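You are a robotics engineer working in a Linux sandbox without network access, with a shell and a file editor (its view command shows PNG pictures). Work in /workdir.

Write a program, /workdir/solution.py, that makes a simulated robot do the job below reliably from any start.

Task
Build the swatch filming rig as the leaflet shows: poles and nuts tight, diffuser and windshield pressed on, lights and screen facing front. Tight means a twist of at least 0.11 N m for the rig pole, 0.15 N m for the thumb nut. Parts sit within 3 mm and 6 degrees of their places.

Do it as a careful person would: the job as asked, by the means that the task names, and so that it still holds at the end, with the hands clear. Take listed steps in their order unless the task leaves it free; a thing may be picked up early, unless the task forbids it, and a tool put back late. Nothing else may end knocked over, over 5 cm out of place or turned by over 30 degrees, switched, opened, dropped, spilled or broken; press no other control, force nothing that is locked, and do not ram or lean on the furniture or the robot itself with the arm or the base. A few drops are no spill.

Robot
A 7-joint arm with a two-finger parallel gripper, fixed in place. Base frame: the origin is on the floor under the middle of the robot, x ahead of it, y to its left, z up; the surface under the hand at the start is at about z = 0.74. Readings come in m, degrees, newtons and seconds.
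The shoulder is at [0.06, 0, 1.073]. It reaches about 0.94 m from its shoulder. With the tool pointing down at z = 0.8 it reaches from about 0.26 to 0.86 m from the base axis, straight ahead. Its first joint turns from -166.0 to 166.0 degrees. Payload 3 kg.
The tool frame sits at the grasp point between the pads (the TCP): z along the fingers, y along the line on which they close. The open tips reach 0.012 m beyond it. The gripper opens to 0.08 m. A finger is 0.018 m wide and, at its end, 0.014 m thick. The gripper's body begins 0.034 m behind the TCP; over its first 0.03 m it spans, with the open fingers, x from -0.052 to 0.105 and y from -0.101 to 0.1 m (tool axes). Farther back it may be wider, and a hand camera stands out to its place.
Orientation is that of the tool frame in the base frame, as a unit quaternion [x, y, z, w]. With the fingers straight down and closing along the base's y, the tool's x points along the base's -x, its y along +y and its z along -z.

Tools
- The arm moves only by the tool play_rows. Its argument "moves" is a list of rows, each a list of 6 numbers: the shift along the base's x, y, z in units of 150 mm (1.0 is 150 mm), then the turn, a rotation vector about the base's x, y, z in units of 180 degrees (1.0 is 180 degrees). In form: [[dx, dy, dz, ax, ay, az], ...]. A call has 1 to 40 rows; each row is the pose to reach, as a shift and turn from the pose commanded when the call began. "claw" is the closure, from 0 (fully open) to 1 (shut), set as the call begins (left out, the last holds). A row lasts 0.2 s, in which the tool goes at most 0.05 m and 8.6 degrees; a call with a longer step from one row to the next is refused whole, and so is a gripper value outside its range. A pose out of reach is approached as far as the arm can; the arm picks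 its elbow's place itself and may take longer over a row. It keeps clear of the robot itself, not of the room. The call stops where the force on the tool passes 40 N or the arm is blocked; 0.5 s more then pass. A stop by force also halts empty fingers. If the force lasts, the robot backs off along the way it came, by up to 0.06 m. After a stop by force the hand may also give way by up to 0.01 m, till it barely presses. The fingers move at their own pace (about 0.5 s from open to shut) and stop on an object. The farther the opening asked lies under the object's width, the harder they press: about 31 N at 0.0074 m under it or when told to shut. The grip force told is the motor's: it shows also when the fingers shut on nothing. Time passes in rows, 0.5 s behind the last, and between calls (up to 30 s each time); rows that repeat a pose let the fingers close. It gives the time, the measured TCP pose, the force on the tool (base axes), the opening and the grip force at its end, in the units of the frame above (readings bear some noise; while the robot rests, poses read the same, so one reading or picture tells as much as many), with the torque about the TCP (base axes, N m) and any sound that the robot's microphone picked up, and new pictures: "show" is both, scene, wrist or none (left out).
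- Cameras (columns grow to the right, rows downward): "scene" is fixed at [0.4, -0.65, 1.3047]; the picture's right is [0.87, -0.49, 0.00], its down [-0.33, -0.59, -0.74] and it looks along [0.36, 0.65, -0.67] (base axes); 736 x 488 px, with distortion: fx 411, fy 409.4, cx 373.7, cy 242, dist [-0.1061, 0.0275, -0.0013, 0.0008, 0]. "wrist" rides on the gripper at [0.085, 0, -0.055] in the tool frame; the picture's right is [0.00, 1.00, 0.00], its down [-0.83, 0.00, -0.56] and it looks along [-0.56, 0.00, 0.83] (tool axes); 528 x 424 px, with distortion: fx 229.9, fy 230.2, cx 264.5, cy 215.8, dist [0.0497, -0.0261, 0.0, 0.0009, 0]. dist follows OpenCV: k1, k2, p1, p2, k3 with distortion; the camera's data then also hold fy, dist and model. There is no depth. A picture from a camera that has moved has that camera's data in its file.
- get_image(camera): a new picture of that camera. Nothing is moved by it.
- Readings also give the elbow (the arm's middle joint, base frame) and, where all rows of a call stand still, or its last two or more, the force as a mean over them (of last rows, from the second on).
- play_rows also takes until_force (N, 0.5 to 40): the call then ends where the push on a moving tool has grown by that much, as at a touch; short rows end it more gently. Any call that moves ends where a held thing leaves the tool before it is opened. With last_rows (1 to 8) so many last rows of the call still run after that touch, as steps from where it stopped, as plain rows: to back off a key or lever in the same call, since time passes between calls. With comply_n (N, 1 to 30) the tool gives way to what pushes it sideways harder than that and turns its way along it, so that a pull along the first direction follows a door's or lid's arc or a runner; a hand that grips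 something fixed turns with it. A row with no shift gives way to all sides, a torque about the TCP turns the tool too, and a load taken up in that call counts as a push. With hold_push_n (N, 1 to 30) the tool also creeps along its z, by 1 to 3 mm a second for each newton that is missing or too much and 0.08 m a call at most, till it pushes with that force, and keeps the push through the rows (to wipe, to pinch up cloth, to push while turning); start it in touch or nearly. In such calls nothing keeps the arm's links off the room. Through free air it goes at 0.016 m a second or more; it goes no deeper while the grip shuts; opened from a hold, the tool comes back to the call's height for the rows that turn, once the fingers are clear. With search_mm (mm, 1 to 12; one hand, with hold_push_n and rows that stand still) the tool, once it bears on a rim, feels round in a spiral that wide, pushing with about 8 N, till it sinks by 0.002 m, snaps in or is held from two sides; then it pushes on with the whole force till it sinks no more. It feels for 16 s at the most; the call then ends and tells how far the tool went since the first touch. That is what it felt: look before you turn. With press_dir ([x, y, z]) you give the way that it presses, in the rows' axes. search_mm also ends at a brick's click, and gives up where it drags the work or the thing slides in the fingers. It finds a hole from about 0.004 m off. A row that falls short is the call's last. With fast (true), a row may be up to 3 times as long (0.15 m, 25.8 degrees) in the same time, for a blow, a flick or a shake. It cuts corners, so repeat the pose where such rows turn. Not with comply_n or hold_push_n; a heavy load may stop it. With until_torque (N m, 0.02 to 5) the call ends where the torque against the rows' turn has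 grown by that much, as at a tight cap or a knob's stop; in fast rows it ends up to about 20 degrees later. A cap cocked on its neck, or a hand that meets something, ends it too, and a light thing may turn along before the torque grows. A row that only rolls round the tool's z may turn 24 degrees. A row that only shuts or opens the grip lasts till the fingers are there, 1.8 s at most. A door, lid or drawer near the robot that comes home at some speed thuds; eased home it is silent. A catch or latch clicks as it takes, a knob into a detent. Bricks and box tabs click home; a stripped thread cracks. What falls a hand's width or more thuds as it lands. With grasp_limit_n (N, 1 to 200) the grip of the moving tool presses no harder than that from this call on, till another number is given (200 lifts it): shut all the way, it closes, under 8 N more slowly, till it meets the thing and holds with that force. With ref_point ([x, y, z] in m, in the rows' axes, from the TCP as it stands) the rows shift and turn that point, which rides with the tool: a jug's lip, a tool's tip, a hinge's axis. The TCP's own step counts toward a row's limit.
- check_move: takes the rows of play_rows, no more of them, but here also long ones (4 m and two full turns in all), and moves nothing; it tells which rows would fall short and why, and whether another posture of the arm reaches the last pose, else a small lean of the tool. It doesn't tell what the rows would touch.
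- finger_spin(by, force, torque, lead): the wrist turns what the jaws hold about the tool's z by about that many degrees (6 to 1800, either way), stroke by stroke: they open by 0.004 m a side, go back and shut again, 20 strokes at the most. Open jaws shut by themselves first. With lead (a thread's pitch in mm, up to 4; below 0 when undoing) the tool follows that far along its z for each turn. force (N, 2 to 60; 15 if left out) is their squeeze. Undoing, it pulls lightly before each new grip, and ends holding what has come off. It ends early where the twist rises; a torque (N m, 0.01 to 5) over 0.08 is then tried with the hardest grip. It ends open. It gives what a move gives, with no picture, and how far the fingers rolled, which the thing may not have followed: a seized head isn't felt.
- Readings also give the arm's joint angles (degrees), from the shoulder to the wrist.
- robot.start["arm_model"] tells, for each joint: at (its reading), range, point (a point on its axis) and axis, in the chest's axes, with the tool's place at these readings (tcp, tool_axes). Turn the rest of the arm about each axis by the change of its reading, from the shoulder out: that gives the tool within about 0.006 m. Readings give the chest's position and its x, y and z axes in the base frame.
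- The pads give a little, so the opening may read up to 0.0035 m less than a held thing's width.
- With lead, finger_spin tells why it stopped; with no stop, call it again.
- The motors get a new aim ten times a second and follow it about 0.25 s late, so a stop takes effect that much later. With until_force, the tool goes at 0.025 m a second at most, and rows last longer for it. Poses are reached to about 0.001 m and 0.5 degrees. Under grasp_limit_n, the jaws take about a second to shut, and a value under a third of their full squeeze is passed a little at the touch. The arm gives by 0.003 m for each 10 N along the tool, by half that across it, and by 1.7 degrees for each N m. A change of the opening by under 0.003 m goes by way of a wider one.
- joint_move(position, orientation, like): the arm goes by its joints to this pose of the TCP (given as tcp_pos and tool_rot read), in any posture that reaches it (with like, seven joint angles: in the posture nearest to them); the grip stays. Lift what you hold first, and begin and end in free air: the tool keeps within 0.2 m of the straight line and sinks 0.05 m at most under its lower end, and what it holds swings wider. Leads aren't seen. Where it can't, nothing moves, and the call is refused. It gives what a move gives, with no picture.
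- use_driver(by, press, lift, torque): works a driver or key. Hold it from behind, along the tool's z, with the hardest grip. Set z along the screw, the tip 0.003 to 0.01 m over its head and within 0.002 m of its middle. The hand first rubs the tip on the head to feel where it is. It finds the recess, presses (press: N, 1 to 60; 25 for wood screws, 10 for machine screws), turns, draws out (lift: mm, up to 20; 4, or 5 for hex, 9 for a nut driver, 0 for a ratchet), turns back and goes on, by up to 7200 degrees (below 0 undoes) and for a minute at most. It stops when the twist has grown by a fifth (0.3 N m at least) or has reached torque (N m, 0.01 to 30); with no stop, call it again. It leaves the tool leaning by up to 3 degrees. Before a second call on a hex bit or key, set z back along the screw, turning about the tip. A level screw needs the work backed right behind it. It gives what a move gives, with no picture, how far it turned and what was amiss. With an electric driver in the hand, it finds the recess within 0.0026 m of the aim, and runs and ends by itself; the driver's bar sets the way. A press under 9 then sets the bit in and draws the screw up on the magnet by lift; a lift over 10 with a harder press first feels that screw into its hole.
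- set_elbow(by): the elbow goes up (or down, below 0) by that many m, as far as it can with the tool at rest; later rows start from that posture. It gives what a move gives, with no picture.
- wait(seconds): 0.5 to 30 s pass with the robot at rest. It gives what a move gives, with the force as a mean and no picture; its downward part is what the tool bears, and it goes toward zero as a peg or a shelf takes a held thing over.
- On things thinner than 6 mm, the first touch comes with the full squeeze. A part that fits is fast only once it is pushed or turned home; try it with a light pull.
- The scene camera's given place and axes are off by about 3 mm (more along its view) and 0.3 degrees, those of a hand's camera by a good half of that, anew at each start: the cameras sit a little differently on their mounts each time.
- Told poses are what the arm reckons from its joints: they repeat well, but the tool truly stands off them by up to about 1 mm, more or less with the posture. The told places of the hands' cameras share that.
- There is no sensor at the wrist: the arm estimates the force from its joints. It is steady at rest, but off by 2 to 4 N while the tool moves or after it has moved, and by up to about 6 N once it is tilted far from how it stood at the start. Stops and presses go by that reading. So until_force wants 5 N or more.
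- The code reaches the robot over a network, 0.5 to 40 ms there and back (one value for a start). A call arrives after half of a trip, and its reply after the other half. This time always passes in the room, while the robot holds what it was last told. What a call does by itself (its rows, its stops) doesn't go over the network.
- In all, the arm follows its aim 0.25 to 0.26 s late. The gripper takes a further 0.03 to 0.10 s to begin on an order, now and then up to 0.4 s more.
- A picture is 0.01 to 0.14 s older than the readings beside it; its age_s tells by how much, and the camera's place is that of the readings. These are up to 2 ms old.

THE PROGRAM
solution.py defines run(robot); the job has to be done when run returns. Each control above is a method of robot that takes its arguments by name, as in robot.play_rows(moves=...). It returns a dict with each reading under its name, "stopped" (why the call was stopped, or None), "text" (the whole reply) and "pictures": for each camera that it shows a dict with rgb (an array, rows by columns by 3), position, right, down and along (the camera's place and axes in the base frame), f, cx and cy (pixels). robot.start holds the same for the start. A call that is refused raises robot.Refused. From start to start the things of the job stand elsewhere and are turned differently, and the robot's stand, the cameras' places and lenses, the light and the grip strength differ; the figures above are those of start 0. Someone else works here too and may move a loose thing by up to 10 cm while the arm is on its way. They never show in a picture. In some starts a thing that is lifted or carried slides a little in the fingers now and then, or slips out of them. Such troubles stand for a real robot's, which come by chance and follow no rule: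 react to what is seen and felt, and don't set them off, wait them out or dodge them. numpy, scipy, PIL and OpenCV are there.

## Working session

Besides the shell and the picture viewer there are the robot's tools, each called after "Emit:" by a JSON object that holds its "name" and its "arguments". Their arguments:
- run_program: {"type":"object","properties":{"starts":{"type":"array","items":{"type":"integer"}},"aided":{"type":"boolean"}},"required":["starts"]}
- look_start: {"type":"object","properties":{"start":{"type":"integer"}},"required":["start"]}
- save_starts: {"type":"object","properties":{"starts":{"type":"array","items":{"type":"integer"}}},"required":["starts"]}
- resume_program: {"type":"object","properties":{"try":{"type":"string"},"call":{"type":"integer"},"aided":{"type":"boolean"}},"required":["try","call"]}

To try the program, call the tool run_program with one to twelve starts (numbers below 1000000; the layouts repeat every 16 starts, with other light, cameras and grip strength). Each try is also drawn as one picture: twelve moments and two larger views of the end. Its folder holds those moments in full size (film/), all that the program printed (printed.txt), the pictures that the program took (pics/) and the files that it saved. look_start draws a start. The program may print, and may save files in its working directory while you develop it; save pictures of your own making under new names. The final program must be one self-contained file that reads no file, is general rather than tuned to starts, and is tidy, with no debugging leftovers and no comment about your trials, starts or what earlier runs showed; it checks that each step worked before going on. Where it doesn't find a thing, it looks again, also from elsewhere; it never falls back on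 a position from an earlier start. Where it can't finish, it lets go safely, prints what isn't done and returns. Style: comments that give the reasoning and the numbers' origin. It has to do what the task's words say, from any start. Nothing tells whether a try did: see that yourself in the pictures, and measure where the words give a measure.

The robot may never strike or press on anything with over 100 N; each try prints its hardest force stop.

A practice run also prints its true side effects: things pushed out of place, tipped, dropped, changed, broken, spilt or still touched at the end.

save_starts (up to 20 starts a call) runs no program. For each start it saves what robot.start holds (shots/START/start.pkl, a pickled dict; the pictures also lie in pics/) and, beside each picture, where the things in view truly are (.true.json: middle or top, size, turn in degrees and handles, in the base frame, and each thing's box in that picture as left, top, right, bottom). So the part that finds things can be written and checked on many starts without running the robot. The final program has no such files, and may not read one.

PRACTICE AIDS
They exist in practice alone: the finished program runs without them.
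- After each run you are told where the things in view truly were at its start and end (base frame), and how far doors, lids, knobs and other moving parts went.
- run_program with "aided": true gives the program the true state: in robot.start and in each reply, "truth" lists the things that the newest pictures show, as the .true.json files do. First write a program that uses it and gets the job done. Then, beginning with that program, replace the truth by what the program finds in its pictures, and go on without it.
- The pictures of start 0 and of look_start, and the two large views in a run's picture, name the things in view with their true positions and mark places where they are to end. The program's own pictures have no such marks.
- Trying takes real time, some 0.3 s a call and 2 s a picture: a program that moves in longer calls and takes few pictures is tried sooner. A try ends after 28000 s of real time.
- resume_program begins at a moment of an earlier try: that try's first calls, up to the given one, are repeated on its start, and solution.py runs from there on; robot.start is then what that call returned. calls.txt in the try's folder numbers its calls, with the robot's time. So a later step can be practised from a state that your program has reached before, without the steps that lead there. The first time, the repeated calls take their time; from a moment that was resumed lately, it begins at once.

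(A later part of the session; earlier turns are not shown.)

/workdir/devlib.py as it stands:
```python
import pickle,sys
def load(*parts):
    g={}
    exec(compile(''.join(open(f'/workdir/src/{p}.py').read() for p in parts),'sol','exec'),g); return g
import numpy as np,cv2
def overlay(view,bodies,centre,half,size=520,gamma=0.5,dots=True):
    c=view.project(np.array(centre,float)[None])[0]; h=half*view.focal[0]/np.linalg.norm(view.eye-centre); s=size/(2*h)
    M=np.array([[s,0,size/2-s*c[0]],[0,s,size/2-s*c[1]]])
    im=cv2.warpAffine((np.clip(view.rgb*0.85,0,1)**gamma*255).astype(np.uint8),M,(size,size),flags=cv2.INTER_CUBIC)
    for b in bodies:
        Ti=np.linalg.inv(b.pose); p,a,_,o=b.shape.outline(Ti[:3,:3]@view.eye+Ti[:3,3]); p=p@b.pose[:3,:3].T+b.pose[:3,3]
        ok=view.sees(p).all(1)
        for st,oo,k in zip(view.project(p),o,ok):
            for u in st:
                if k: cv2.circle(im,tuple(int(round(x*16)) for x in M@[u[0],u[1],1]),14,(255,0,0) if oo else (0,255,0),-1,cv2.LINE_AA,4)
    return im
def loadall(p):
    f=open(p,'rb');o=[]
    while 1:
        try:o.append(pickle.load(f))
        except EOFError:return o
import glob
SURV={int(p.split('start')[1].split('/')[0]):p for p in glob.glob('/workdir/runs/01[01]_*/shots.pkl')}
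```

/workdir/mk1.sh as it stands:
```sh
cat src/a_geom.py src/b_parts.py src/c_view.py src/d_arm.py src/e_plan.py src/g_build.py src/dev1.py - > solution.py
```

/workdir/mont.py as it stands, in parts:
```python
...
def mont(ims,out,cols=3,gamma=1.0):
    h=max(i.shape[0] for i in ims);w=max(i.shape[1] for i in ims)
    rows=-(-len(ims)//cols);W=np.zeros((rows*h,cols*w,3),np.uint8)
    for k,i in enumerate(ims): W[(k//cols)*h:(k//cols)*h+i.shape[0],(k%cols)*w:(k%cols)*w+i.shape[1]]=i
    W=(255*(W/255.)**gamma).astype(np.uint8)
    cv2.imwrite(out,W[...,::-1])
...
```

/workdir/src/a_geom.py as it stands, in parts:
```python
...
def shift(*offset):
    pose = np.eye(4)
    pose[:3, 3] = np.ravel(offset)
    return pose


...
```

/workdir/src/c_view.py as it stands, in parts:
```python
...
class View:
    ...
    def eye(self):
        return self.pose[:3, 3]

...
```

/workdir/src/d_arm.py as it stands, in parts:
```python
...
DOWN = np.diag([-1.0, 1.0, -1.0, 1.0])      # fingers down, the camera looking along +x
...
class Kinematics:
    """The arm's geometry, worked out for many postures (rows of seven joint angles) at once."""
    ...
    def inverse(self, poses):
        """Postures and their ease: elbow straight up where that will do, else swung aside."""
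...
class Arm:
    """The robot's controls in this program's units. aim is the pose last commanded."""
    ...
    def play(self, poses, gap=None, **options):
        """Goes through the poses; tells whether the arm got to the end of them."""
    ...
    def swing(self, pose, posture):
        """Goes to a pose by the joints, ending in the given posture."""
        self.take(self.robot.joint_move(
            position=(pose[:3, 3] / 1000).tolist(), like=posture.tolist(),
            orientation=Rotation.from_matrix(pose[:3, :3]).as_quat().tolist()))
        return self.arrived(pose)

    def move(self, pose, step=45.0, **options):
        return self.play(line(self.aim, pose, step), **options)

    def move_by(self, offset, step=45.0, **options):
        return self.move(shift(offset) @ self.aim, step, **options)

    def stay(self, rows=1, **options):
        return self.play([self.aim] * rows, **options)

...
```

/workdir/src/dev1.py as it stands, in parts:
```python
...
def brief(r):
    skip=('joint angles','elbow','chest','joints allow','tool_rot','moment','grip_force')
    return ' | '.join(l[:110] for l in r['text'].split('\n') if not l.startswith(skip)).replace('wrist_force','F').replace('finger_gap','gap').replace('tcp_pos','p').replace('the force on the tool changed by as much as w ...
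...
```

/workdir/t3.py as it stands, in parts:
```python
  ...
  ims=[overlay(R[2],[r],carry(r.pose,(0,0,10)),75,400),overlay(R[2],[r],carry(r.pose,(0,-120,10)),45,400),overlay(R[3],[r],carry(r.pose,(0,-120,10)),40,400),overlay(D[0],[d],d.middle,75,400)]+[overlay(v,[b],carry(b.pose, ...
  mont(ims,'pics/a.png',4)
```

Emit:
{"name": "run_program", "arguments": {"starts": [0,2,4,13], "aided": true}}

```text
start 0: the program ran to its end; ended at 96 s after 85 calls; force stops 1, the hardest at 40 N; side effects: rig pole1 is still touched; picture: runs/012_start0/film.png
truly, at the start (base frame, m): rig foot middle [0.484, 0.002, 0.756], turned 160.0 degrees; cross bar middle [0.73, -0.024, 0.748], turned -115.0 degrees; ring light middle [0.629, 0.201, 0.749], turned -91.0 degrees; microphone middle [0.482, -0.273, 0.774], turned 20.0 degrees; fill light middle [0.616, -0.21, 0.781], turned -90.0 degrees; colour filter middle [0.686, -0.213, 0.769], turned -71.0 degrees; shutter remote middle [0.735, -0.471, 0.765], turned 7.0 degrees; battery pack middle [0.433, -0.336, 0.757], turned 45.0 degrees; phone middle [0.804, -0.289, 0.819], turned -84.0 degrees; rig pole middle [0.493, 0.243, 0.789], turned -57.0 degrees; rig pole middle [0.618, 0.302, 0.789], turned -93.0 degrees; thumb nut middle [0.489, -0.172, 0.747], turned -83.0 degrees; thumb nut middle [0.437, -0.156, 0.747], turned -66.0 degrees; diffuser ring middle [0.801, 0.383, 0.745], turned -57.0 degrees; foam windshield middle [0.638, -0.316, 0.757], turned -106.0 degrees; parts block middle [0.617, -0.182, 0.749], turned -90.0 degrees
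truly, at the end (base frame, m): rig foot middle [0.484, 0.002, 0.756], turned 160.0 degrees; cross bar middle [0.73, -0.024, 0.748], turned -115.0 degrees; ring light middle [0.629, 0.201, 0.749], turned -91.0 degrees; microphone middle [0.482, -0.273, 0.774], turned 20.0 degrees; fill light middle [0.616, -0.21, 0.781], turned -90.0 degrees; colour filter middle [0.686, -0.213, 0.769], turned -71.0 degrees; shutter remote middle [0.735, -0.471, 0.765], turned 7.0 degrees; battery pack middle [0.476, -0.016, 0.769], turned 160.0 degrees; phone middle [0.804, -0.289, 0.819], turned -84.0 degrees; rig pole middle [0.493, 0.242, 0.789], turned -54.0 degrees; rig pole middle [0.618, 0.302, 0.793], turned -95.0 degrees; thumb nut middle [0.489, -0.172, 0.747], turned -83.0 degrees; thumb nut middle [0.437, -0.156, 0.747], turned -66.0 degrees; diffuser ring middle [0.801, 0.383, 0.745], turned -57.0 degrees; foam windshield middle [0.638, -0.316, 0.757], turned -106.0 degrees; leaflet middle [0.912, 0.036, 0.873], turned -88.0 degrees

start 2: the program ran to its end; ended at 749 s after 297 calls; force stops 0; side effects: rig filter is still touched; picture: runs/012_start2/film.png
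truly, at the start (base frame, m): rig foot middle [0.503, 0.347, 0.756], turned 49.0 degrees; cross bar middle [0.65, 0.531, 0.748], turned 113.0 degrees; ring light middle [0.456, 0.649, 0.749], turned -48.0 degrees; microphone middle [0.367, 0.424, 0.774], turned 117.0 degrees; fill light middle [0.695, 0.301, 0.781], turned -46.0 degrees; colour filter middle [0.8, 0.399, 0.769], turned -16.0 degrees; shutter remote middle [0.672, 0.09, 0.765], turned -7.0 degrees; battery pack middle [0.816, 0.096, 0.757], turned -94.0 degrees; phone middle [0.898, 0.339, 0.819], turned -77.0 degrees; rig pole middle [0.332, 0.473, 0.789], turned -6.0 degrees; rig pole middle [0.242, 0.617, 0.789], turned -24.0 degrees; thumb nut middle [0.577, 0.25, 0.747], turned -70.0 degrees; thumb nut middle [0.524, 0.215, 0.747], turned -33.0 degrees; diffuser ring middle [0.381, 0.805, 0.745], turned -110.0 degrees; foam windshield middle [0.643, 0.211, 0.757], turned -18.0 degrees; parts block middle [0.677, 0.322, 0.749], turned -46.0 degrees
truly, at the end (base frame, m): rig foot middle [0.501, 0.348, 0.756], turned 49.0 degrees; cross bar middle [0.478, 0.366, 0.847], turned -130.0 degrees; ring light middle [0.456, 0.649, 0.749], turned -48.0 degrees; microphone middle [0.44, 0.321, 0.877], turned -131.0 degrees; fill light middle [0.518, 0.411, 0.878], turned 49.0 degrees; colour filter middle [0.523, 0.402, 0.938], turned -131.0 degrees; shutter remote middle [0.672, 0.09, 0.765], turned -7.0 degrees; battery pack middle [0.485, 0.36, 0.769], turned -130.0 degrees; phone middle [0.898, 0.339, 0.819], turned -77.0 degrees; rig pole middle [0.417, 0.295, 0.814], turned 50.0 degrees; rig pole middle [0.541, 0.439, 0.814], turned 155.0 degrees; thumb nut middle [0.541, 0.439, 0.863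], turned 66.0 degrees; thumb nut middle [0.417, 0.295, 0.863], turned 140.0 degrees; diffuser ring middle [0.381, 0.805, 0.745], turned -110.0 degrees; foam windshield middle [0.643, 0.211, 0.757], turned -18.0 degrees; parts block middle [0.677, 0.322, 0.749], turned -46.0 degrees

start 4: the program ran to its end; ended at 157 s after 89 calls; force stops 0; side effects: rig pole1 is still touched; picture: runs/012_start4/film.png
truly, at the start (base frame, m): rig foot middle [0.47, 0.153, 0.756], turned -19.0 degrees; cross bar middle [0.543, 0.43, 0.748], turned -154.0 degrees; ring light middle [0.455, 0.565, 0.749], turned -37.0 degrees; microphone middle [0.77, 0.351, 0.774], turned 130.0 degrees; fill light middle [0.702, 0.274, 0.781], turned -62.0 degrees; colour filter middle [0.716, 0.417, 0.769], turned -50.0 degrees; shutter remote middle [0.6, 0.344, 0.765], turned -56.0 degrees; battery pack middle [0.696, 0.044, 0.757], turned -75.0 degrees; phone middle [0.898, 0.299, 0.819], turned -67.0 degrees; rig pole middle [0.282, 0.427, 0.789], turned -30.0 degrees; rig pole middle [0.303, 0.694, 0.789], turned -76.0 degrees; thumb nut middle [0.592, 0.293, 0.747], turned -68.0 degrees; thumb nut middle [0.607, 0.233, 0.747], turned 92.0 degrees; diffuser ring middle [0.205, 0.558, 0.745], turned -162.0 degrees; foam windshield middle [0.702, 0.135, 0.757], turned 107.0 degrees
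truly, at the end (base frame, m): rig foot middle [0.47, 0.153, 0.756], turned -18.0 degrees; cross bar middle [0.543, 0.43, 0.748], turned -154.0 degrees; ring light middle [0.455, 0.565, 0.749], turned -37.0 degrees; microphone middle [0.77, 0.351, 0.774], turned 130.0 degrees; fill light middle [0.702, 0.274, 0.781], turned -62.0 degrees; colour filter middle [0.716, 0.417, 0.769], turned -50.0 degrees; battery pack middle [0.477, 0.171, 0.769], turned -18.0 degrees; phone middle [0.898, 0.299, 0.819], turned -67.0 degrees; rig pole middle [0.389, 0.211, 0.814], turned -16.0 degrees; rig pole middle [0.568, 0.152, 0.823], turned -19.0 degrees; thumb nut middle [0.592, 0.293, 0.747], turned -68.0 degrees; thumb nut middle [0.607, 0.233, 0.747], turned 92.0 degrees; diffuser ring middle [0.205, 0.558, 0.745], turned -162.0 degrees; foam windshield middle [0.702, 0.135, 0.757], turned 107.0 degrees; parts block middle [0.69, 0.299, 0.749], turned -62.0 degrees; remote rest middle [0.829, 0.144, 0.748], turned -45.0 degrees

start 13: the program ran to its end; ended at 742 s after 289 calls; force stops 0; side effects: rig filter is still touched; picture: runs/012_start13/film.png
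truly, at the start (base frame, m): rig foot middle [0.543, -0.21, 0.756], turned 156.0 degrees; cross bar middle [0.717, -0.23, 0.748], turned -90.0 degrees; ring light middle [0.665, 0.015, 0.749], turned -90.0 degrees; microphone middle [0.373, -0.268, 0.774], turned -168.0 degrees; fill light middle [0.646, -0.437, 0.781], turned -85.0 degrees; colour filter middle [0.716, -0.39, 0.769], turned -91.0 degrees; shutter remote middle [0.766, -0.269, 0.765], turned -12.0 degrees; battery pack middle [0.555, -0.556, 0.757], turned 43.0 degrees; phone middle [0.728, -0.494, 0.819], turned -75.0 degrees; rig pole middle [0.604, 0.103, 0.789], turned -76.0 degrees; rig pole middle [0.531, 0.174, 0.789], turned -120.0 degrees; thumb nut middle [0.478, -0.385, 0.747], turned -67.0 degrees; thumb nut middle [0.573, -0.38, 0.747], turned -99.0 degrees; diffuser ring middle [0.396, 0.034, 0.745], turned 13.0 degrees; foam windshield middle [0.558, -0.488, 0.757], turned -118.0 degrees
truly, at the end (base frame, m): rig foot middle [0.543, -0.21, 0.756], turned 155.0 degrees; cross bar middle [0.531, -0.237, 0.847], turned 155.0 degrees; ring light middle [0.665, 0.015, 0.749], turned -90.0 degrees; microphone middle [0.585, -0.262, 0.877], turned -116.0 degrees; fill light middle [0.477, -0.211, 0.878], turned 155.0 degrees; colour filter middle [0.475, -0.2, 0.938], turned 155.0 degrees; shutter remote middle [0.766, -0.269, 0.765], turned -12.0 degrees; battery pack middle [0.534, -0.227, 0.769], turned -25.0 degrees; phone middle [0.728, -0.494, 0.819], turned -75.0 degrees; rig pole middle [0.617, -0.276, 0.814], turned -97.0 degrees; rig pole middle [0.444, -0.197, 0.814], turned 155.0 degrees; thumb nut middle [0.617, -0.276, 0.863], turned -117.0 degrees; thumb nut middle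 [0.444, -0.197, 0.863], turned 167.0 degrees; diffuser ring middle [0.396, 0.034, 0.745], turned 13.0 degrees; foam windshield middle [0.558, -0.488, 0.757], turned -118.0 degrees; parts block middle [0.644, -0.409, 0.749], turned -85.0 degrees
```

```bash
cd /workdir && grep -v '^   !' runs/012_start2/printed.txt | sed 's/  */ /g; s/ sd .*//; s/| t: .*| F/F/' | cut -c1-190 | head -150 | awk '/STEP right pole/{s=1} /STEP cross/{s=0} /STEP right nut/{s=1} /STEP fill/{s=0} !s'
```

```text
layout 2
mount [-0.68 -1.47 -3.57] [0.22 0.19 0.17] [502.23 346.9 740.01]
STEP battery pack 16 24.6 16:09:28
 pick battery pack 16 cost 0.2 tilt 0 w 23 [ 0. 0. 29.] [ 7. 63. 0. 65. 0. 53. -79.] False 16:09:29
 travel 1 legs [816. 96. 844.] [ 7.4 54.7 -0.3 67.8 0.3 57.4 -78.8]
 fit ['BATTERY'] 1 [-0.94 0.51 -0.06 0. -0. -0.19]
 fit ['BATTERY'] 2 [0.7 0.6 0.04 0. 0. 0.41]
 fit ['BATTERY'] 3 [ 0.05 0.32 -0.21 0. -0. -0.08]
 look 25 held true-est (tool axes) [ 1.41 -0.49 -0.22] tilt 0 est 0 gap 22.599999999999998
 fit ['BATTERY'] 1 [-0.35 -0.17 0.13 -0.04 0.35 0.05]
 travel 3 legs [487.08 360. 838.01] [ 38.5 23.4 1.6 125.3 -1.6 31.5 -7.6]
 look 30 held true-est (tool axes) [ 0.96 -0.05 -0.12] tilt 0 est 0 gap 22.599999999999998
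 look 32 held true-est (tool axes) [ 1.2 -0. 0.48] tilt 0 est 0 gap 22.599999999999998
 fit ['BATTERY'] 1 [-0.03 -0.14 -0.08 0. 0.04 -0.03]
 fit ['BATTERY'] 1 [-0.1 -0.16 0.04 0. 0.37 0.01]
 fit ['FOOT'] 2 [ 0.61 -0.06 0.04 0.01 -0.01 0.11]
 fit ['FOOT'] 2 [ 0.04 0.04 -0. 0. -0. -0. ]
 over 37 part-goal [ 0.24 0.16 17.24] [0.39 0.32 0.13] t: 43.4 | p: [0.4881, 0.3599, 0.7963] | F: [-0.9, 0.1, -0.2] | gap: 0.0226
 look 38 held true-est (tool axes) [ 1.56 0.15 -0.72] tilt 0 est 0 gap 22.599999999999998
 over true-goal [-0.8 -1.04 17.96] -131.0 0 ('foot', array([ 0.16, 0.16, -0.5 ]), 49.0, 0)
 down 39 part-goal [-0.06 0.96 1.74] [0.39 0.32 0.13] t: 46.9 | p: [0.4878, 0.3607, 0.7808] | F: [0.3, -0.5, 1.8] | gap: 0.0226 | stopped in row 15: FORCE r
 look 40 held true-est (tool axes) [ 1.21 0.05 -0.22] tilt 0 est 0 gap 22.599999999999998
 down true-goal [-0.8 -0.04 1.96] -131.0 0 ('foot', array([ 0.16, 0.16, -0.5 ]), 49.0, 0)
 left true-goal [-0.8 -0.04 1.96] -131.0 0 ('foot', array([ 0.16, 0.16, -0.5 ]), 49.0, 0)
 fit ['BATTERY'] 3 [-0.32 0.26 1.38 0.06 0.12 0.19]
STEP left pole 46 49.7 16:09:51
 pick rig pole 46 cost 0.0 tilt 0 w 22 [ 0. 0. 69.] [ 60. 26. 0. 128. 0. 27. -114.] False 16:10:01
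 travel 1 legs [332. 473. 883.5] [ 57. 16. 3.1 128.3 -1.5 35.6 -112.7]
 fit ['POLE'] 1 [-0.38 -0.4 0.17 -0. -0. 0. ]
 fit ['POLE'] 2 [ 0.42 0.15 0.62 -0. -0. -0. ]
 fit ['POLE'] 3 [ 0.17 -0.12 0.35 -0. -0. 0. ]
 look 59 held true-est (tool axes) [-0.25 -0.36 0.14] tilt 0 est 0 gap 21.3
 fit ['POLE'] 1 [ 0.55 0.04 -0.46 -0.29 -0.06 -0. ]
 travel 3 legs [418.18 295.43 887.66] [ 39.7 4.7 -0.3 144.5 0.2 30.7 -189.7]
 look 64 held true-est (tool axes) [0.78 0.45 0.04] tilt 0 est 0 gap 21.3
 look 66 held true-est (tool axes) [0.86 0.73 0.24] tilt 0 est 0 gap 21.3
 fit ['POLE'] 1 [-0.67 -0.13 -0.12 -0.17 0.6 0. ]
 fit ['POLE'] 1 [ 0.15 -0.14 -0.31 -0.2 -0.33 -0. ]
 fit ['FOOT', 'BATTERY'] 2 [-0.76 0.3 -0.11 0. -0. 0.1 ]
 fit ['FOOT'] 2 [ 0.07 0.04 -0.02 0. -0. -0.08]
 over 69 part-goal [-0.22 0.11 12.18] [-0.11 0.17 0.12] t: 76.8 | p: [0.4175, 0.296, 0.8457] | F: [-2.3, -0.8, 0.3] | gap: 0.0213
 look 70 held true-est (tool axes) [0.99 0.4 0.54] tilt 0 est 0 gap 21.3
 over true-goal [ 0.88 0.69 11.64] 49.0 0 ('foot', array([ 0.9 , -0.16, -0.5 ]), 49.0, 0)
 down 71 part-goal [-0.22 -0.19 3.88] [-0.11 0.17 0.12] t: 79.0 | p: [0.4175, 0.2957, 0.8374] | F: [-1.5, 0.0, 2.6] | gap: 0.0213 | stopped in row 8: FORCE ro
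 look 72 held true-est (tool axes) [ 0.56 -0.55 0.24] tilt 0 est 0 gap 21.3
 down true-goal [-0.12 0.69 3.64] 49.0 0 ('foot', array([ 0.9 , -0.16, -0.5 ]), 49.0, 0)
 spin 73 part-goal [1.83 2.23 0.82] [ 1.57 1.74 -169.57] t: 147.9 | p: [0.4175, 0.2955, 0.8343] | F: [-0.7, 1.6, -0.3] | mean force: [-0.97, 0.88, -0.12] | gap: 0.0343 | fingers rolled: 1096
 left true-goal [-0.12 0.69 0.64] 49.0 0 ('foot', array([ 0.9 , -0.16, -0.5 ]), 49.0, 0)
 fit ['POLE'] 3 [ 0.28 0.03 1.14 0.21 -0.36 -0.04]
STEP cross bar 108 257.4 16:12:04
 pick cross bar 108 cost 1.9 tilt 22 w 26 [-1.15 0. 16.77] [37. 70. 2. 55. 26. 52. 89.] False 16:12:06
 travel 2 legs [654.19 521.14 829.87] [36.7 60.5 0.9 61.6 26. 55.2 89.5]
 fit ['BAR'] 1 [-0.83 -0.62 -0.01 -0. -0. -0.15]
 fit ['BAR'] 2 [ 0.22 -0.01 -0.1 -0. -0. -0.14]
 fit ['BAR'] 3 [ 0.08 0.03 -0.01 -0. -0. -0.03]
 look 118 held true-est (tool axes) [ 0.72 -0.23 0.17] tilt 0 est 0 gap 25.7
 fit ['BAR'] 1 [ 0.2 -0.17 0.11 0.07 -0.08 -0.15]
 travel 2 legs [480.54 366.46 924.92] [ 41.4 24.3 0.6 104.8 -2.8 73.4 -5.1]
 look 122 held true-est (tool axes) [-0.07 0.03 -0.38] tilt 0 est 0 gap 25.7
 look 124 held true-est (tool axes) [-0.41 0.02 0.03] tilt 0 est 0 gap 25.7
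 fit ['BAR'] 1 [ 0.08 -0.17 0.07 0.06 -0.09 -0.14]
 fit ['BAR'] 1 [ 0.05 -0.18 -0.03 0.07 -0.17 -0.14]
 fit ['FOOT', 'BATTERY'] 2 [-0.37 1.45 -0. 0. -0. 0.25]
 fit ['POLE', 'POLE'] 2 [0. 0. 0. 0. 0. 0.]
 over 129 part-goal [ 0.17 -0.39 27.28] [-0.02 -0.02 -0.07] t: 276.6 | p: [0.4803, 0.3675, 0.8832] | F: [-0.7, -0.1, -1.8] | gap: 0.0257
 look 130 held true-est (tool axes) [ 0.09 -0.1 -0.74] tilt 0 est 0 gap 25.7
 over true-goal [ 0.37 -0.29 28. ] -131.0 0 ('foot', array([-0.22, -0.56, -0.5 ]), 49.0, 0)
 down 131 part-goal [-0.16 -1. 0.08] [-0.07 0.09 -0.08] t: 282.6 | p: [0.48, 0.3669, 0.856] | F: [-0.8, -2.2, 0.0] | gap: 0.0257 | stopped in row 27: FORCE r
 look 132 held true-est (tool axes) [0.47 0.16 0.28] tilt 0 est 0 gap 25.7
 down true-goal [-0.63 -1.29 0. ] -131.0 0 ('foot', array([-0.22, -0.56, -0.5 ]), 49.0, 0)
 left true-goal [-0.63 -1.29 0. ] -131.0 0 ('foot', array([-0.22, -0.56, -0.5 ]), 49.0, 0)
 fit ['BAR'] 3 [-0.25 -0.97 0.18 -0.29 -0.01 0.22]
STEP left nut 138 285.7 16:12:33
 pick thumb nut 138 cost 0.8 tilt 0 w 26 [-0. 0. 16.5] [ 25. 30. 0. 132. 0. 17. -107.] False 16:12:36
 travel 1 legs [523.94 215.04 831. ] [ 23.5 18.7 1.2 135. -0.4 26.4 -106.9]
 fit ['NUT'] 1 [-0.78 -0.25 -0.35 0. 0. -0. ]
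 fit ['NUT'] 2 [-0.04 0.32 -0.02 0. 0. -0. ]
 fit ['NUT'] 3 [-0.26 0.71 0.37 0. 0. -0. ]
 look 151 held true-est (tool axes) [ 0.56 -0.71 -1.01] tilt 1 est 0 gap 24.400000000000002
 fit ['NUT'] 1 [-0.75 -0.11 -0.88 0.01 0.28 -0. ]
 travel 2 legs [417.22 295.67 924.51] [ 41.8 -0.4 -2.1 143.7 -0.2 36.9 80.7]
 look 155 held true-est (tool axes) [ 0.66 1.17 -0.71] tilt 1 est 0 gap 24.7
 look 157 held true-est (tool axes) [ 0.88 0.18 -0.81] tilt 1 est 0 gap 24.7
 fit ['NUT'] 1 [-0.86 -0.11 -0.71 0.02 -0.27 0. ]
 fit ['NUT'] 1 [-0.99 -0.18 -0.53 0.02 -0.77 0. ]
 fit ['FOOT', 'BATTERY'] 2 [ 0.37 -0.81 0.8 -0. -0.02 0.33]
 fit ['POLE', 'BAR'] 2 [-0.02 -0.02 0.01 0. -0. 0.06]
 over 162 part-goal [-0.37 0.27 11.1 ] [-0.1 0.01 -0.12] t: 311.6 | p: [0.4176, 0.2947, 0.8834] | F: [-1.0, -0.6, 0.0] | gap: 0.0247
 look 163 held true-est (tool axes) [ 0.48 -0.14 -0.61] tilt 1 est 0 gap 24.7
 over true-goal [-0.82 0.49 11.7 ] 153.0 1 ('foot', array([-0.7 , 0.16, -0.5 ]), 49.0, 0)
 down 164 part-goal [-0.37 0.47 4.9 ] [-0.1 0.01 -0.12] t: 313.6 | p: [0.4176, 0.2949, 0.8772] | F: [-1.4, -1.3, 1.8] | gap: 0.0244 | stopped in row 7: FORCE ro
 look 165 held true-est (tool axes) [ 1. 0.47 -0.81] tilt 0 est 0 gap 24.400000000000002
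 down true-goal [-0.82 1.49 5.7 ] 153.0 0 ('foot', array([-0.7 , 0.16, -0.5 ]), 49.0, 0)
 spin 166 part-goal [-1.16 1.01 2.2 ] [ -0.44 0.37 -21.01] t: 372.8 | p: [0.4169, 0.2955, 0.8745] | F: [0.6, -1.5, 0.5] | mean force: [0.81, -1.55, 0.02] | gap: 0.0387 | fingers rolled: 920.
 spin 167 part-goal [-0.65 0.84 -0.8 ] [ -0.33 0.33 -21.52] t: 432.0 | p: [0.4174, 0.2953, 0.8715] | F: [0.0, 1.5, 0.1] | mean force: [-0.23, 1.13, -0.03] | gap: 0.0387 | fingers rolled: 900
 spin 168 part-goal [-0.8 0.57 -1.6 ] [ -0.18 1.1 144.39] t: 474.9 | p: [0.4171, 0.2954, 0.8707] | F: [-1.0, -0.4, -0.2] | mean force: [-1.01, -0.12, -0.36] | gap: 0.039 | fingers rolled: 35
 left true-goal [-0.82 1.49 -0.3 ] 139.0 0 ('foot', array([-0.7 , 0.16, -0.5 ]), 49.0, 0)
 fit ['NUT'] 3 [-0.81 1. -0.26 0.28 0.26 -0.07]
STEP fill light 206 657.8 16:17:01
```

```bash
cd /workdir && for k in 0 4 2 13; do echo == $k; grep -v '^  File\|^    \|^ *$' runs/012_start$k/printed.txt | sed 's/  */ /g' | cut -c1-230 | tail -$([ $k = 0 ] && echo 10 || echo 19); done
```

```text
== 0
 pick rig pole 75 cost 0.3 tilt 0 w 22 [-0. 0. 69.] [ 28. 37. -0. 108. 0. 36. -59.] False 16:10:26
 travel 1 legs [618. 302. 883.5] [ 27.2 28.3 1.3 108.3 -0.8 43.4 -58.2]
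 fit ['POLE'] 1 [-0.01 0.7 0.19 -0. 0. 0. ] sd [0.08 0.25 0.34 0. 0. 0. ]
 fit ['POLE'] 2 [-0.02 -0.26 0.37 -0. 0. -0. ] sd [0.05 0.19 0.21 0. 0. 0. ]
 fit ['POLE'] 3 [ 0.09 -0.19 0.36 -0. -0. -0. ] sd [0.04 0.15 0.16 0. 0. 0. ]
 look 84 held true-est (tool axes) [ 0.25 0.07 -0.07] tilt 1 est 0 gap 21.2
 fit ['POLE'] 1 [-0.34 -0.01 -0.11 0.35 0.31 -0. ] sd [0.64 0.1 0.39 0.13 0.42 0.2 ]
TROUBLE the rig pole slipped out of the fingers
Traceback (most recent call last):
<run_path>.Trouble: the rig pole slipped out of the fingers
== 4
 look 76 held true-est (tool axes) [ 0.08 -0.61 0.19] tilt 1 est 0 gap 21.4
 fit ['POLE'] 1 [-0.38 0.13 -0.24 0.25 0.36 -0. ] sd [0.73 0.11 0.37 0.14 0.5 0.2 ]
 travel 1 legs [568.53 148.91 886.31] [ 15.9 13.6 0.5 131.5 -0.6 35. -174.2]
 look 79 held true-est (tool axes) [ 0.43 -0.24 0.49] tilt 1 est 0 gap 21.4
 look 81 held true-est (tool axes) [ 0.41 -0.14 0.49] tilt 1 est 0 gap 21.4
 fit ['POLE'] 1 [-0.5 0.19 0.02 0.42 0.29 -0. ] sd [0.74 0.12 0.34 0.14 0.53 0.2 ]
 fit ['POLE'] 1 [-0.69 0.03 0.27 0.3 0.29 -0. ] sd [0.69 0.1 0.36 0.13 0.48 0.2 ]
 fit ['FOOT', 'BATTERY'] 2 [-1.12 1.45 -0.05 0.01 0.01 0.2 ] sd [0.13 0.11 0.25 0.05 0.05 0.07]
 fit ['FOOT'] 2 [-0.01 0.02 -0.01 0. 0. -0.01] sd [0.1 0.09 0.09 0. 0. 0.06]
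 over 86 part-goal [-1.01 0.49 11.38] [-0.01 -0.08 0.09] t: 155.3 | p: [0.5664, 0.1513, 0.8436] | F: [0.5, -0.3, -2.8] | gap: 0.0214
 look 87 held true-est (tool axes) [0.17 0.41 0.79] tilt 1 est 0 gap 21.4
 over true-goal [-0.84 0.13 10.59] -19.0 1 ('foot', array([ 1.77, 0.05, -0.5 ]), -18.0, 0)
 ! 88 play_rows t: 157.1 | p: [0.5676, 0.1521, 0.8418] | F: [-0.4, -0.3, -1.4] | gap: 0.0214 | stopped in row 6: FORCE ro
 down 88 part-goal [0.19 1.29 9.58] [-0.01 -0.08 0.09] t: 157.1 | p: [0.5676, 0.1521, 0.8418] | F: [-0.4, -0.3, -1.4] | gap: 0.0214 | stopped in row 6: FORCE ro
 look 89 held true-est (tool axes) [ 0.01 0.17 -0.01] tilt 1 est 0 gap 21.4
 down true-goal [0.16 1.13 9.59] -19.0 1 ('foot', array([ 1.77, 0.05, -0.5 ]), -18.0, 0)
TROUBLE the right pole stopped 9.6 mm short of its seat
Traceback (most recent call last):
<run_path>.Trouble: the right pole stopped 9.6 mm short of its seat
== 2
 look 284 held true-est (tool axes) [-3.42 0.41 1.56] tilt 1 est 0 gap 2.3
 fit ['FILTER'] 1 [ 0.38 0.12 0.03 -0.03 0.11 0.03] sd [1.81 0.11 1.64 0.19 1.98 0.19]
 travel 1 legs [ 526.97 407.56 1011.56] [ 38.4 30.2 4.7 82. -4.8 90.2 -185.5]
 look 287 held true-est (tool axes) [-3.38 0.17 1.33] tilt 0 est 0 gap 2.3
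 look 289 held true-est (tool axes) [-2.88 0.25 1.88] tilt 0 est 0 gap 2.3
 fit ['FILTER'] 1 [ 0.39 -0.16 -1.39 0.06 0.64 -0.06] sd [1.79 0.1 1.58 0.17 1.93 0.19]
 fit ['FILTER'] 1 [ 0.63 -0.11 -1.27 -0.03 0.64 -0. ] sd [1.88 0.12 1.69 0.18 1.97 0.19]
 fit ['FOOT', 'BATTERY'] 2 [-0.51 -0.15 0.13 0.05 0.01 -0.09] sd [0.11 0.13 0.23 0.04 0.04 0.06]
 fit ['FILL_LIGHT'] 2 [-0.4 -0.64 0.01 -0. -0. -0.12] sd [0.15 0.15 0.1 0. 0. 0.21]
 over 294 part-goal [-0.52 -0.7 39.17] [-0.21 0.31 0.1 ] t: 747.3 | p: [0.5259, 0.4061, 0.9689] | F: [1.2, 0.5, 1.1] | gap: 0.0023
 look 295 held true-est (tool axes) [-2.76 0.54 1.52] tilt 0 est 0 gap 2.3
 over true-goal [-2.01 -3.34 38.83] -131.0 0 ('foot', array([-0.18, 0.12, -0.5 ]), 49.0, 0)
 ! 296 play_rows t: 748.9 | p: [0.5262, 0.4059, 0.967] | F: [-0.5, -0.9, 1.5] | gap: 0.0023 | stopped in row 5: FORCE ro
 down 296 part-goal [-0.21 -0.92 37.28] [-0.23 0.3 -0. ] t: 748.9 | p: [0.5262, 0.4059, 0.967] | F: [-0.5, -0.9, 1.5] | gap: 0.0023 | stopped in row 5: FORCE ro
 look 297 held true-est (tool axes) [-2.75 0.18 1.63] tilt 0 est 0 gap 2.3
 down true-goal [-2.01 -3.34 36.83] -131.0 0 ('foot', array([-0.18, 0.12, -0.5 ]), 49.0, 0)
TROUBLE the colour filter stopped 37.3 mm short of its seat
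Traceback (most recent call last):
<run_path>.Trouble: the colour filter stopped 37.3 mm short of its seat
== 13
 look 275 held true-est (tool axes) [-5.1 -0.09 1.52] tilt 0 est 0 gap 2.5
 fit ['FILTER'] 1 [ 0.11 0.12 -0.48 -0. 0.17 0.01] sd [1.93 0.13 1.89 0.19 1.99 0.19]
 travel 2 legs [ 480.62 -203.29 1011.48] [ -27.1 -1.1 1.4 126.7 -0.1 69.7 -180.8]
 look 279 held true-est (tool axes) [-6.43 -0.35 2.41] tilt 0 est 0 gap 2.5
 look 281 held true-est (tool axes) [-5.74 -0.52 2.74] tilt 0 est 0 gap 2.5
 fit ['FILTER'] 1 [-0.44 -0.12 -1.03 0.04 0.07 -0.03] sd [1.74 0.1 1.71 0.15 1.92 0.19]
 fit ['FILTER'] 1 [ 0.04 -0.08 -1.15 0.02 0.44 -0.02] sd [1.81 0.1 1.75 0.18 1.96 0.19]
 fit ['FOOT', 'BATTERY'] 2 [ 0.48 0.09 -0.31 -0. -0. 0.23] sd [0.18 0.1 0.23 0.04 0.04 0.11]
 fit ['FILL_LIGHT'] 2 [-0.02 -0. -0.01 0. -0. 0.02] sd [0.16 0.08 0.09 0. 0. 0.19]
 over 286 part-goal [-0.1 -0.76 40.24] [-0.17 0.05 -0.24] t: 739.9 | p: [0.4809, -0.204, 0.9694] | F: [-3.0, 1.6, -0.8] | gap: 0.0025
 look 287 held true-est (tool axes) [-6.28 -1.25 2.67] tilt 0 est 0 gap 2.5
 over true-goal [-5.69 3.29 39.32] 155.0 0 ('foot', array([-0.4 , 0.51, -0.5 ]), 155.0, 0)
 ! 288 play_rows t: 741.5 | p: [0.481, -0.2034, 0.9672] | F: [-2.4, 1.5, 0.8] | gap: 0.0025 | stopped in row 6: FORCE ro
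 down 288 part-goal [-0.07 -0. 38.04] [-0. 0.13 -0.03] t: 741.5 | p: [0.481, -0.2034, 0.9672] | F: [-2.4, 1.5, 0.8] | gap: 0.0025 | stopped in row 6: FORCE ro
 look 289 held true-est (tool axes) [-6.11 -0.63 2.43] tilt 0 est 0 gap 2.5
 down true-goal [-5.69 3.29 37.32] 155.0 0 ('foot', array([-0.4 , 0.51, -0.5 ]), 155.0, 0)
TROUBLE the colour filter stopped 38.0 mm short of its seat
Traceback (most recent call last):
<run_path>.Trouble: the colour filter stopped 38.0 mm short of its seat
```

```bash
cd /workdir && grep '^   !' runs/012_start0/printed.txt | cut -c1-260; tail -12 runs/012_start0/calls.txt | cut -c1-200; grep -h "held true\|^STEP\|true-goal" runs/012_start0/printed.txt | cut -c1-120; for k in 2 13; do grep -A100 "STEP fill" runs/012_start$k/printed.txt | grep "^STEP\|true-goal\|down"| sed 's/  */ /g' | cut -c1-150|head -10; done
```

```text
   ! 39 play_rows t: 48.8 | p: [0.4772, -0.0166, 0.7831] | F: [2.3, -0.4, 3.0] | gap: 0.0226 | stopped in row 15: FORCE r
   ! 54 play_rows t: 66.4 | p: [0.493, 0.2426, 0.8096] | F: [1.3, 1.7, 3.0] | mean force: [0.33, -0.18, 3.94] | gap: 0.0212 | stops so far: 1, the hardest at 40 N | stopped in row 1: the force on the tool passed its limit at 40 N (the readings are from after t
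   ! 69 finger_spin t: 82.5 | p: [0.562, -0.0587, 0.8253] | F: [-0.6, 0.8, 1.7] | mean force: [-0.69, 1.17, 2.18] | gap: 0.0 | stops so far: 1, the hardest at 40 N | fingers rolled: 0.0 | strokes: 0 | stopped: the jaws are shut, and hold nothing
74 85.3 s play_rows
75 85.3 s get_image
76 89.4 s play_rows
77 91.5 s joint_move
78 91.5 s get_image
79 92.4 s play_rows
80 92.4 s get_image
81 94.0 s play_rows
82 94.0 s get_image
83 95.0 s play_rows
84 95.0 s get_image
85 96.3 s play_rows
STEP battery pack 16 23.0 16:09:28
   look 25 held true-est (tool axes) [ 1.09 -0.37 -0.72] tilt 0 est 0 gap 22.599999999999998
   look 30 held true-est (tool axes) [ 1.2   0.59 -1.31] tilt 0 est 0 gap 22.599999999999998
   look 32 held true-est (tool axes) [ 1.16 -0.62 -0.81] tilt 0 est 0 gap 22.599999999999998
   look 38 held true-est (tool axes) [ 1.29 -0.08 -0.66] tilt 0 est 0 gap 22.599999999999998
   over true-goal [-1.17  0.4  17.74] 160.0 0 ('foot', array([-0.06, -0.39, -0.5 ]), 160.0, 0)
   look 40 held true-est (tool axes) [ 1.28  0.07 -0.57] tilt 0 est 0 gap 22.599999999999998
   down true-goal [-1.17  0.4   1.74] 160.0 0 ('foot', array([-0.06, -0.39, -0.5 ]), 160.0, 0)
   left true-goal [-1.17  0.4   1.74] 160.0 0 ('foot', array([-0.06, -0.39, -0.5 ]), 160.0, 0)
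STEP left pole 46 51.9 16:09:53
   look 55 held true-est (tool axes) [0.31 0.45 0.18] tilt 1 est 0 gap 21.2
   look 58 held true-est (tool axes) [ 95.75 292.71  80.4 ] tilt 0 est 0 gap 21.2
   look 60 held true-est (tool axes) [ 96.64 293.01  43.77] tilt 0 est 0 gap 21.2
   look 66 held true-est (tool axes) [ 96.68 292.4   36.05] tilt 0 est 0 gap 21.2
   over true-goal [-69.33 300.6  -24.85] -54.0 0 ('foot', array([ 0.78, -0.42, -0.5 ]), 160.0, 0)
   look 68 held true-est (tool axes) [ 96.23 293.08  16.71] tilt 0 est 0 gap 21.2
   down true-goal [-69.33 300.6  -24.85] -54.0 0 ('foot', array([ 0.78, -0.42, -0.5 ]), 160.0, 0)
   left true-goal [-69.33 300.6  -24.85] -54.0 0 ('foot', array([ 0.78, -0.42, -0.5 ]), 160.0, 0)
STEP right pole 75 85.3 16:10:23
   look 84 held true-est (tool axes) [ 0.25  0.07 -0.07] tilt 1 est 0 gap 21.2
STEP fill light 206 657.8 16:17:01
 over true-goal [ 1.17 0.9 13.41] 49.0 0 ('foot', array([ 0.06, 0.76, -0.5 ]), 49.0, 0)
 down 232 part-goal [ 0.31 -0.02 0.33] [-0.29 -0.06 -0.06] t: 683.2 | p: [0.5219, 0.4081, 0.9013] | F: [-0.6, -1.3, 2.7] | gap: 0.0455 | stopped in ro
 down true-goal [ 0.17 0.9 -0.59] 49.0 0 ('foot', array([ 0.06, 0.76, -0.5 ]), 49.0, 0)
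 left true-goal [ 0.17 0.9 -0.59] 49.0 0 ('foot', array([ 0.06, 0.76, -0.5 ]), 49.0, 0)
STEP microphone 239 686.0 16:17:24
 over true-goal [ 0.17 -0.69 14.24] -131.0 0 ('foot', array([-0.73, 0.03, -0.5 ]), 49.0, 0)
 down 263 part-goal [-0.06 -0.32 0.96] [-0.01 0.26 -0.26] t: 718.6 | p: [0.4398, 0.321, 0.884] | F: [-1.6, -0.6, 1.6] | gap: 0.0195 | stopped in row 1
 down true-goal [ 0.17 -0.69 0.24] -131.0 0 ('foot', array([-0.73, 0.03, -0.5 ]), 49.0, 0)
 left true-goal [ 0.17 -0.69 0.24] -131.0 0 ('foot', array([-0.73, 0.03, -0.5 ]), 49.0, 0)
STEP fill light 206 659.9 16:17:04
 over true-goal [-0.14 0.76 14.37] 155.0 0 ('foot', array([-0.04, 0.28, -0.5 ]), 155.0, 0)
 down 228 part-goal [ 0.16 -0.01 0.44] [ 0.17 -0.05 0.26] t: 682.9 | p: [0.4793, -0.2074, 0.9066] | F: [-0.7, 1.8, 0.7] | gap: 0.0456 | stopped in row
 down true-goal [-0.14 0.76 -0.63] 155.0 0 ('foot', array([-0.04, 0.28, -0.5 ]), 155.0, 0)
 left true-goal [-0.14 0.76 -0.63] 155.0 0 ('foot', array([-0.04, 0.28, -0.5 ]), 155.0, 0)
STEP microphone 235 685.7 16:17:27
 over true-goal [-0.76 1.26 15.44] -116.0 0 ('foot', array([-0.01, 0.64, -0.5 ]), 155.0, 0)
 down 255 part-goal [ 0.96 -0.34 0.45] [ 0.05 -0.03 -0.07] t: 711.7 | p: [0.5864, -0.2641, 0.8799] | F: [0.2, 0.4, 1.3] | gap: 0.0202 | stopped in row
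 down true-goal [0.24 1.26 0.44] -116.0 0 ('foot', array([-0.01, 0.64, -0.5 ]), 155.0, 0)
 left true-goal [0.24 1.26 0.44] -116.0 0 ('foot', array([-0.01, 0.64, -0.5 ]), 155.0, 0)
```

```bash
cd /workdir && cat > sh.py <<'E'
import sys,glob
from devlib import *; from mont import mont,up
ims=[]
for a in sys.argv[2:]:
    r,ns=a.split(':'); S={c['n']:c for c in loadall(glob.glob(f'runs/{r.replace("_","_start")}/shots.pkl')[0])}
    for n in ns.split(','):
        c=S[min(S,key=lambda k:abs(k-int(n)))]; im=np.ascontiguousarray(c['rgb']); cv2.putText(im,f"{r}:{c['n']}",(4,16),0,0.5,(0,255,0)); ims.append(im)
mont(ims,'pics/a.png',int(sys.argv[1]),0.7)
E
python3 sh.py 3 012_0:55,84 012_2:130,284,295,150; ls runs/012_start0/film | head -20
```

```text
00_0s.png
01_7s.png
02_20s.png
03_31s.png
04_36s.png
05_41s.png
06_60s.png
07_66s.png
08_71s.png
09_80s.png
10_91s.png
11_96s.png
```

View /workdir/pics/a.png

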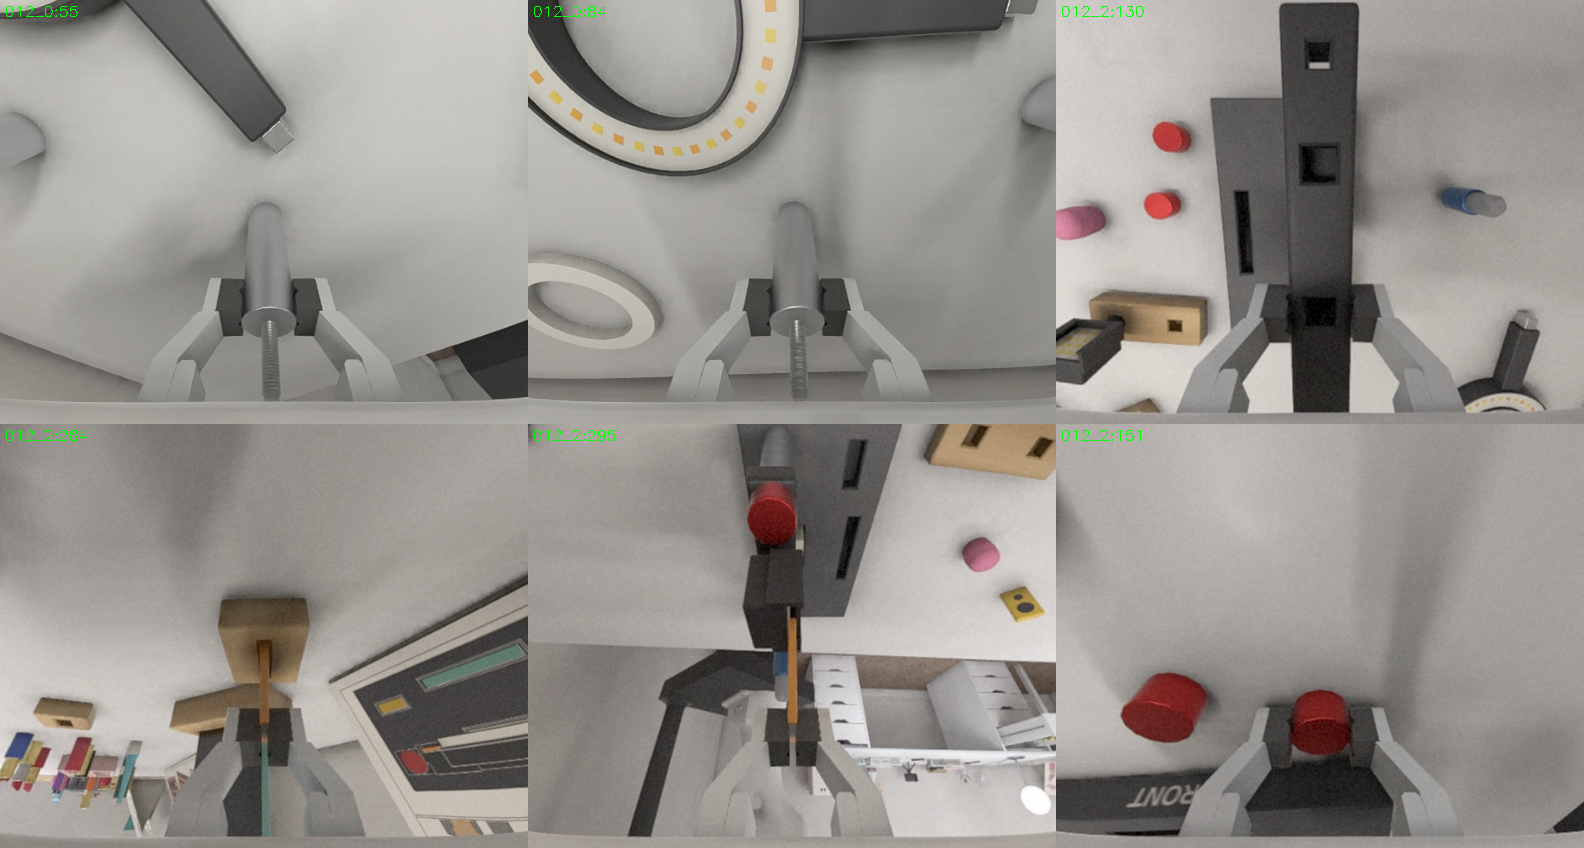

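```bash
cd /workdir && sh mk1.sh <<'E'
def run(robot):
    a=Arm(robot); K=Kinematics(robot.start); np.set_printoptions(precision=1)
    def e(T=None): return (a.pose-(a.aim if T is None else T))[:3,3]
    for r in(450,650):
        T=shift(r,0,1000)@DOWN; a.swing(T,K.inverse(T)[0][0]); print('R',r,'arrive',e())
        for ax in(1,0):
            o=[]
            for k in [1]*7+[-1]*14+[1]*7:
                a.move_by(0.3*k*np.eye(3)[ax]); o.append(e()[ax])
            print('steps',ax,np.array(o))
        a.move_by(5*Y); o=[e()]
        for k in range(3): a.stay(5); o.append(e())
        print('wait',*o)
        for d in (Y,-Y,X,-X):
            a.move(shift(10*d)@T); a.move(T,5); o=[e()]
            for k in range(4): a.move_by(-3.6*Z,1.2); o.append(e())
            print('from',d,'descend',*o)
        for d in (Y,-Y,X,-X):
            a.move(shift(10*d)@T); a.move(T,5); o=[e()]
            a.play([shift(k*(X+Y))@T for k in(-2,1.7,-1.4,1.1,-0.8,0.5,-0.25,0)]); o.append(e())
            a.move_by(-7.2*Z,1.2); o.append(e())
            print('from',d,'dither',*o)
        for d in (Y,-Y,X,-X):
            a.move(shift(10*d+30*Z)@T); a.move(shift(30*Z)@T,5); o=[e()]; a.move(T,10); o.append(e())
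            for k in range(2): a.move_by(-6*Z,1.2,until_force=6); o.append(e())
            print('from',d,'long',*o)
    T=shift(500,0,1000)@DOWN; a.move(T); a.stay(gap=30,grasp_limit_n=60); print(brief(a.reply)); a.stay(gap=0); print(a.reply['t'],a.reply['grip_force'])
E
```

```text
(no output)
```

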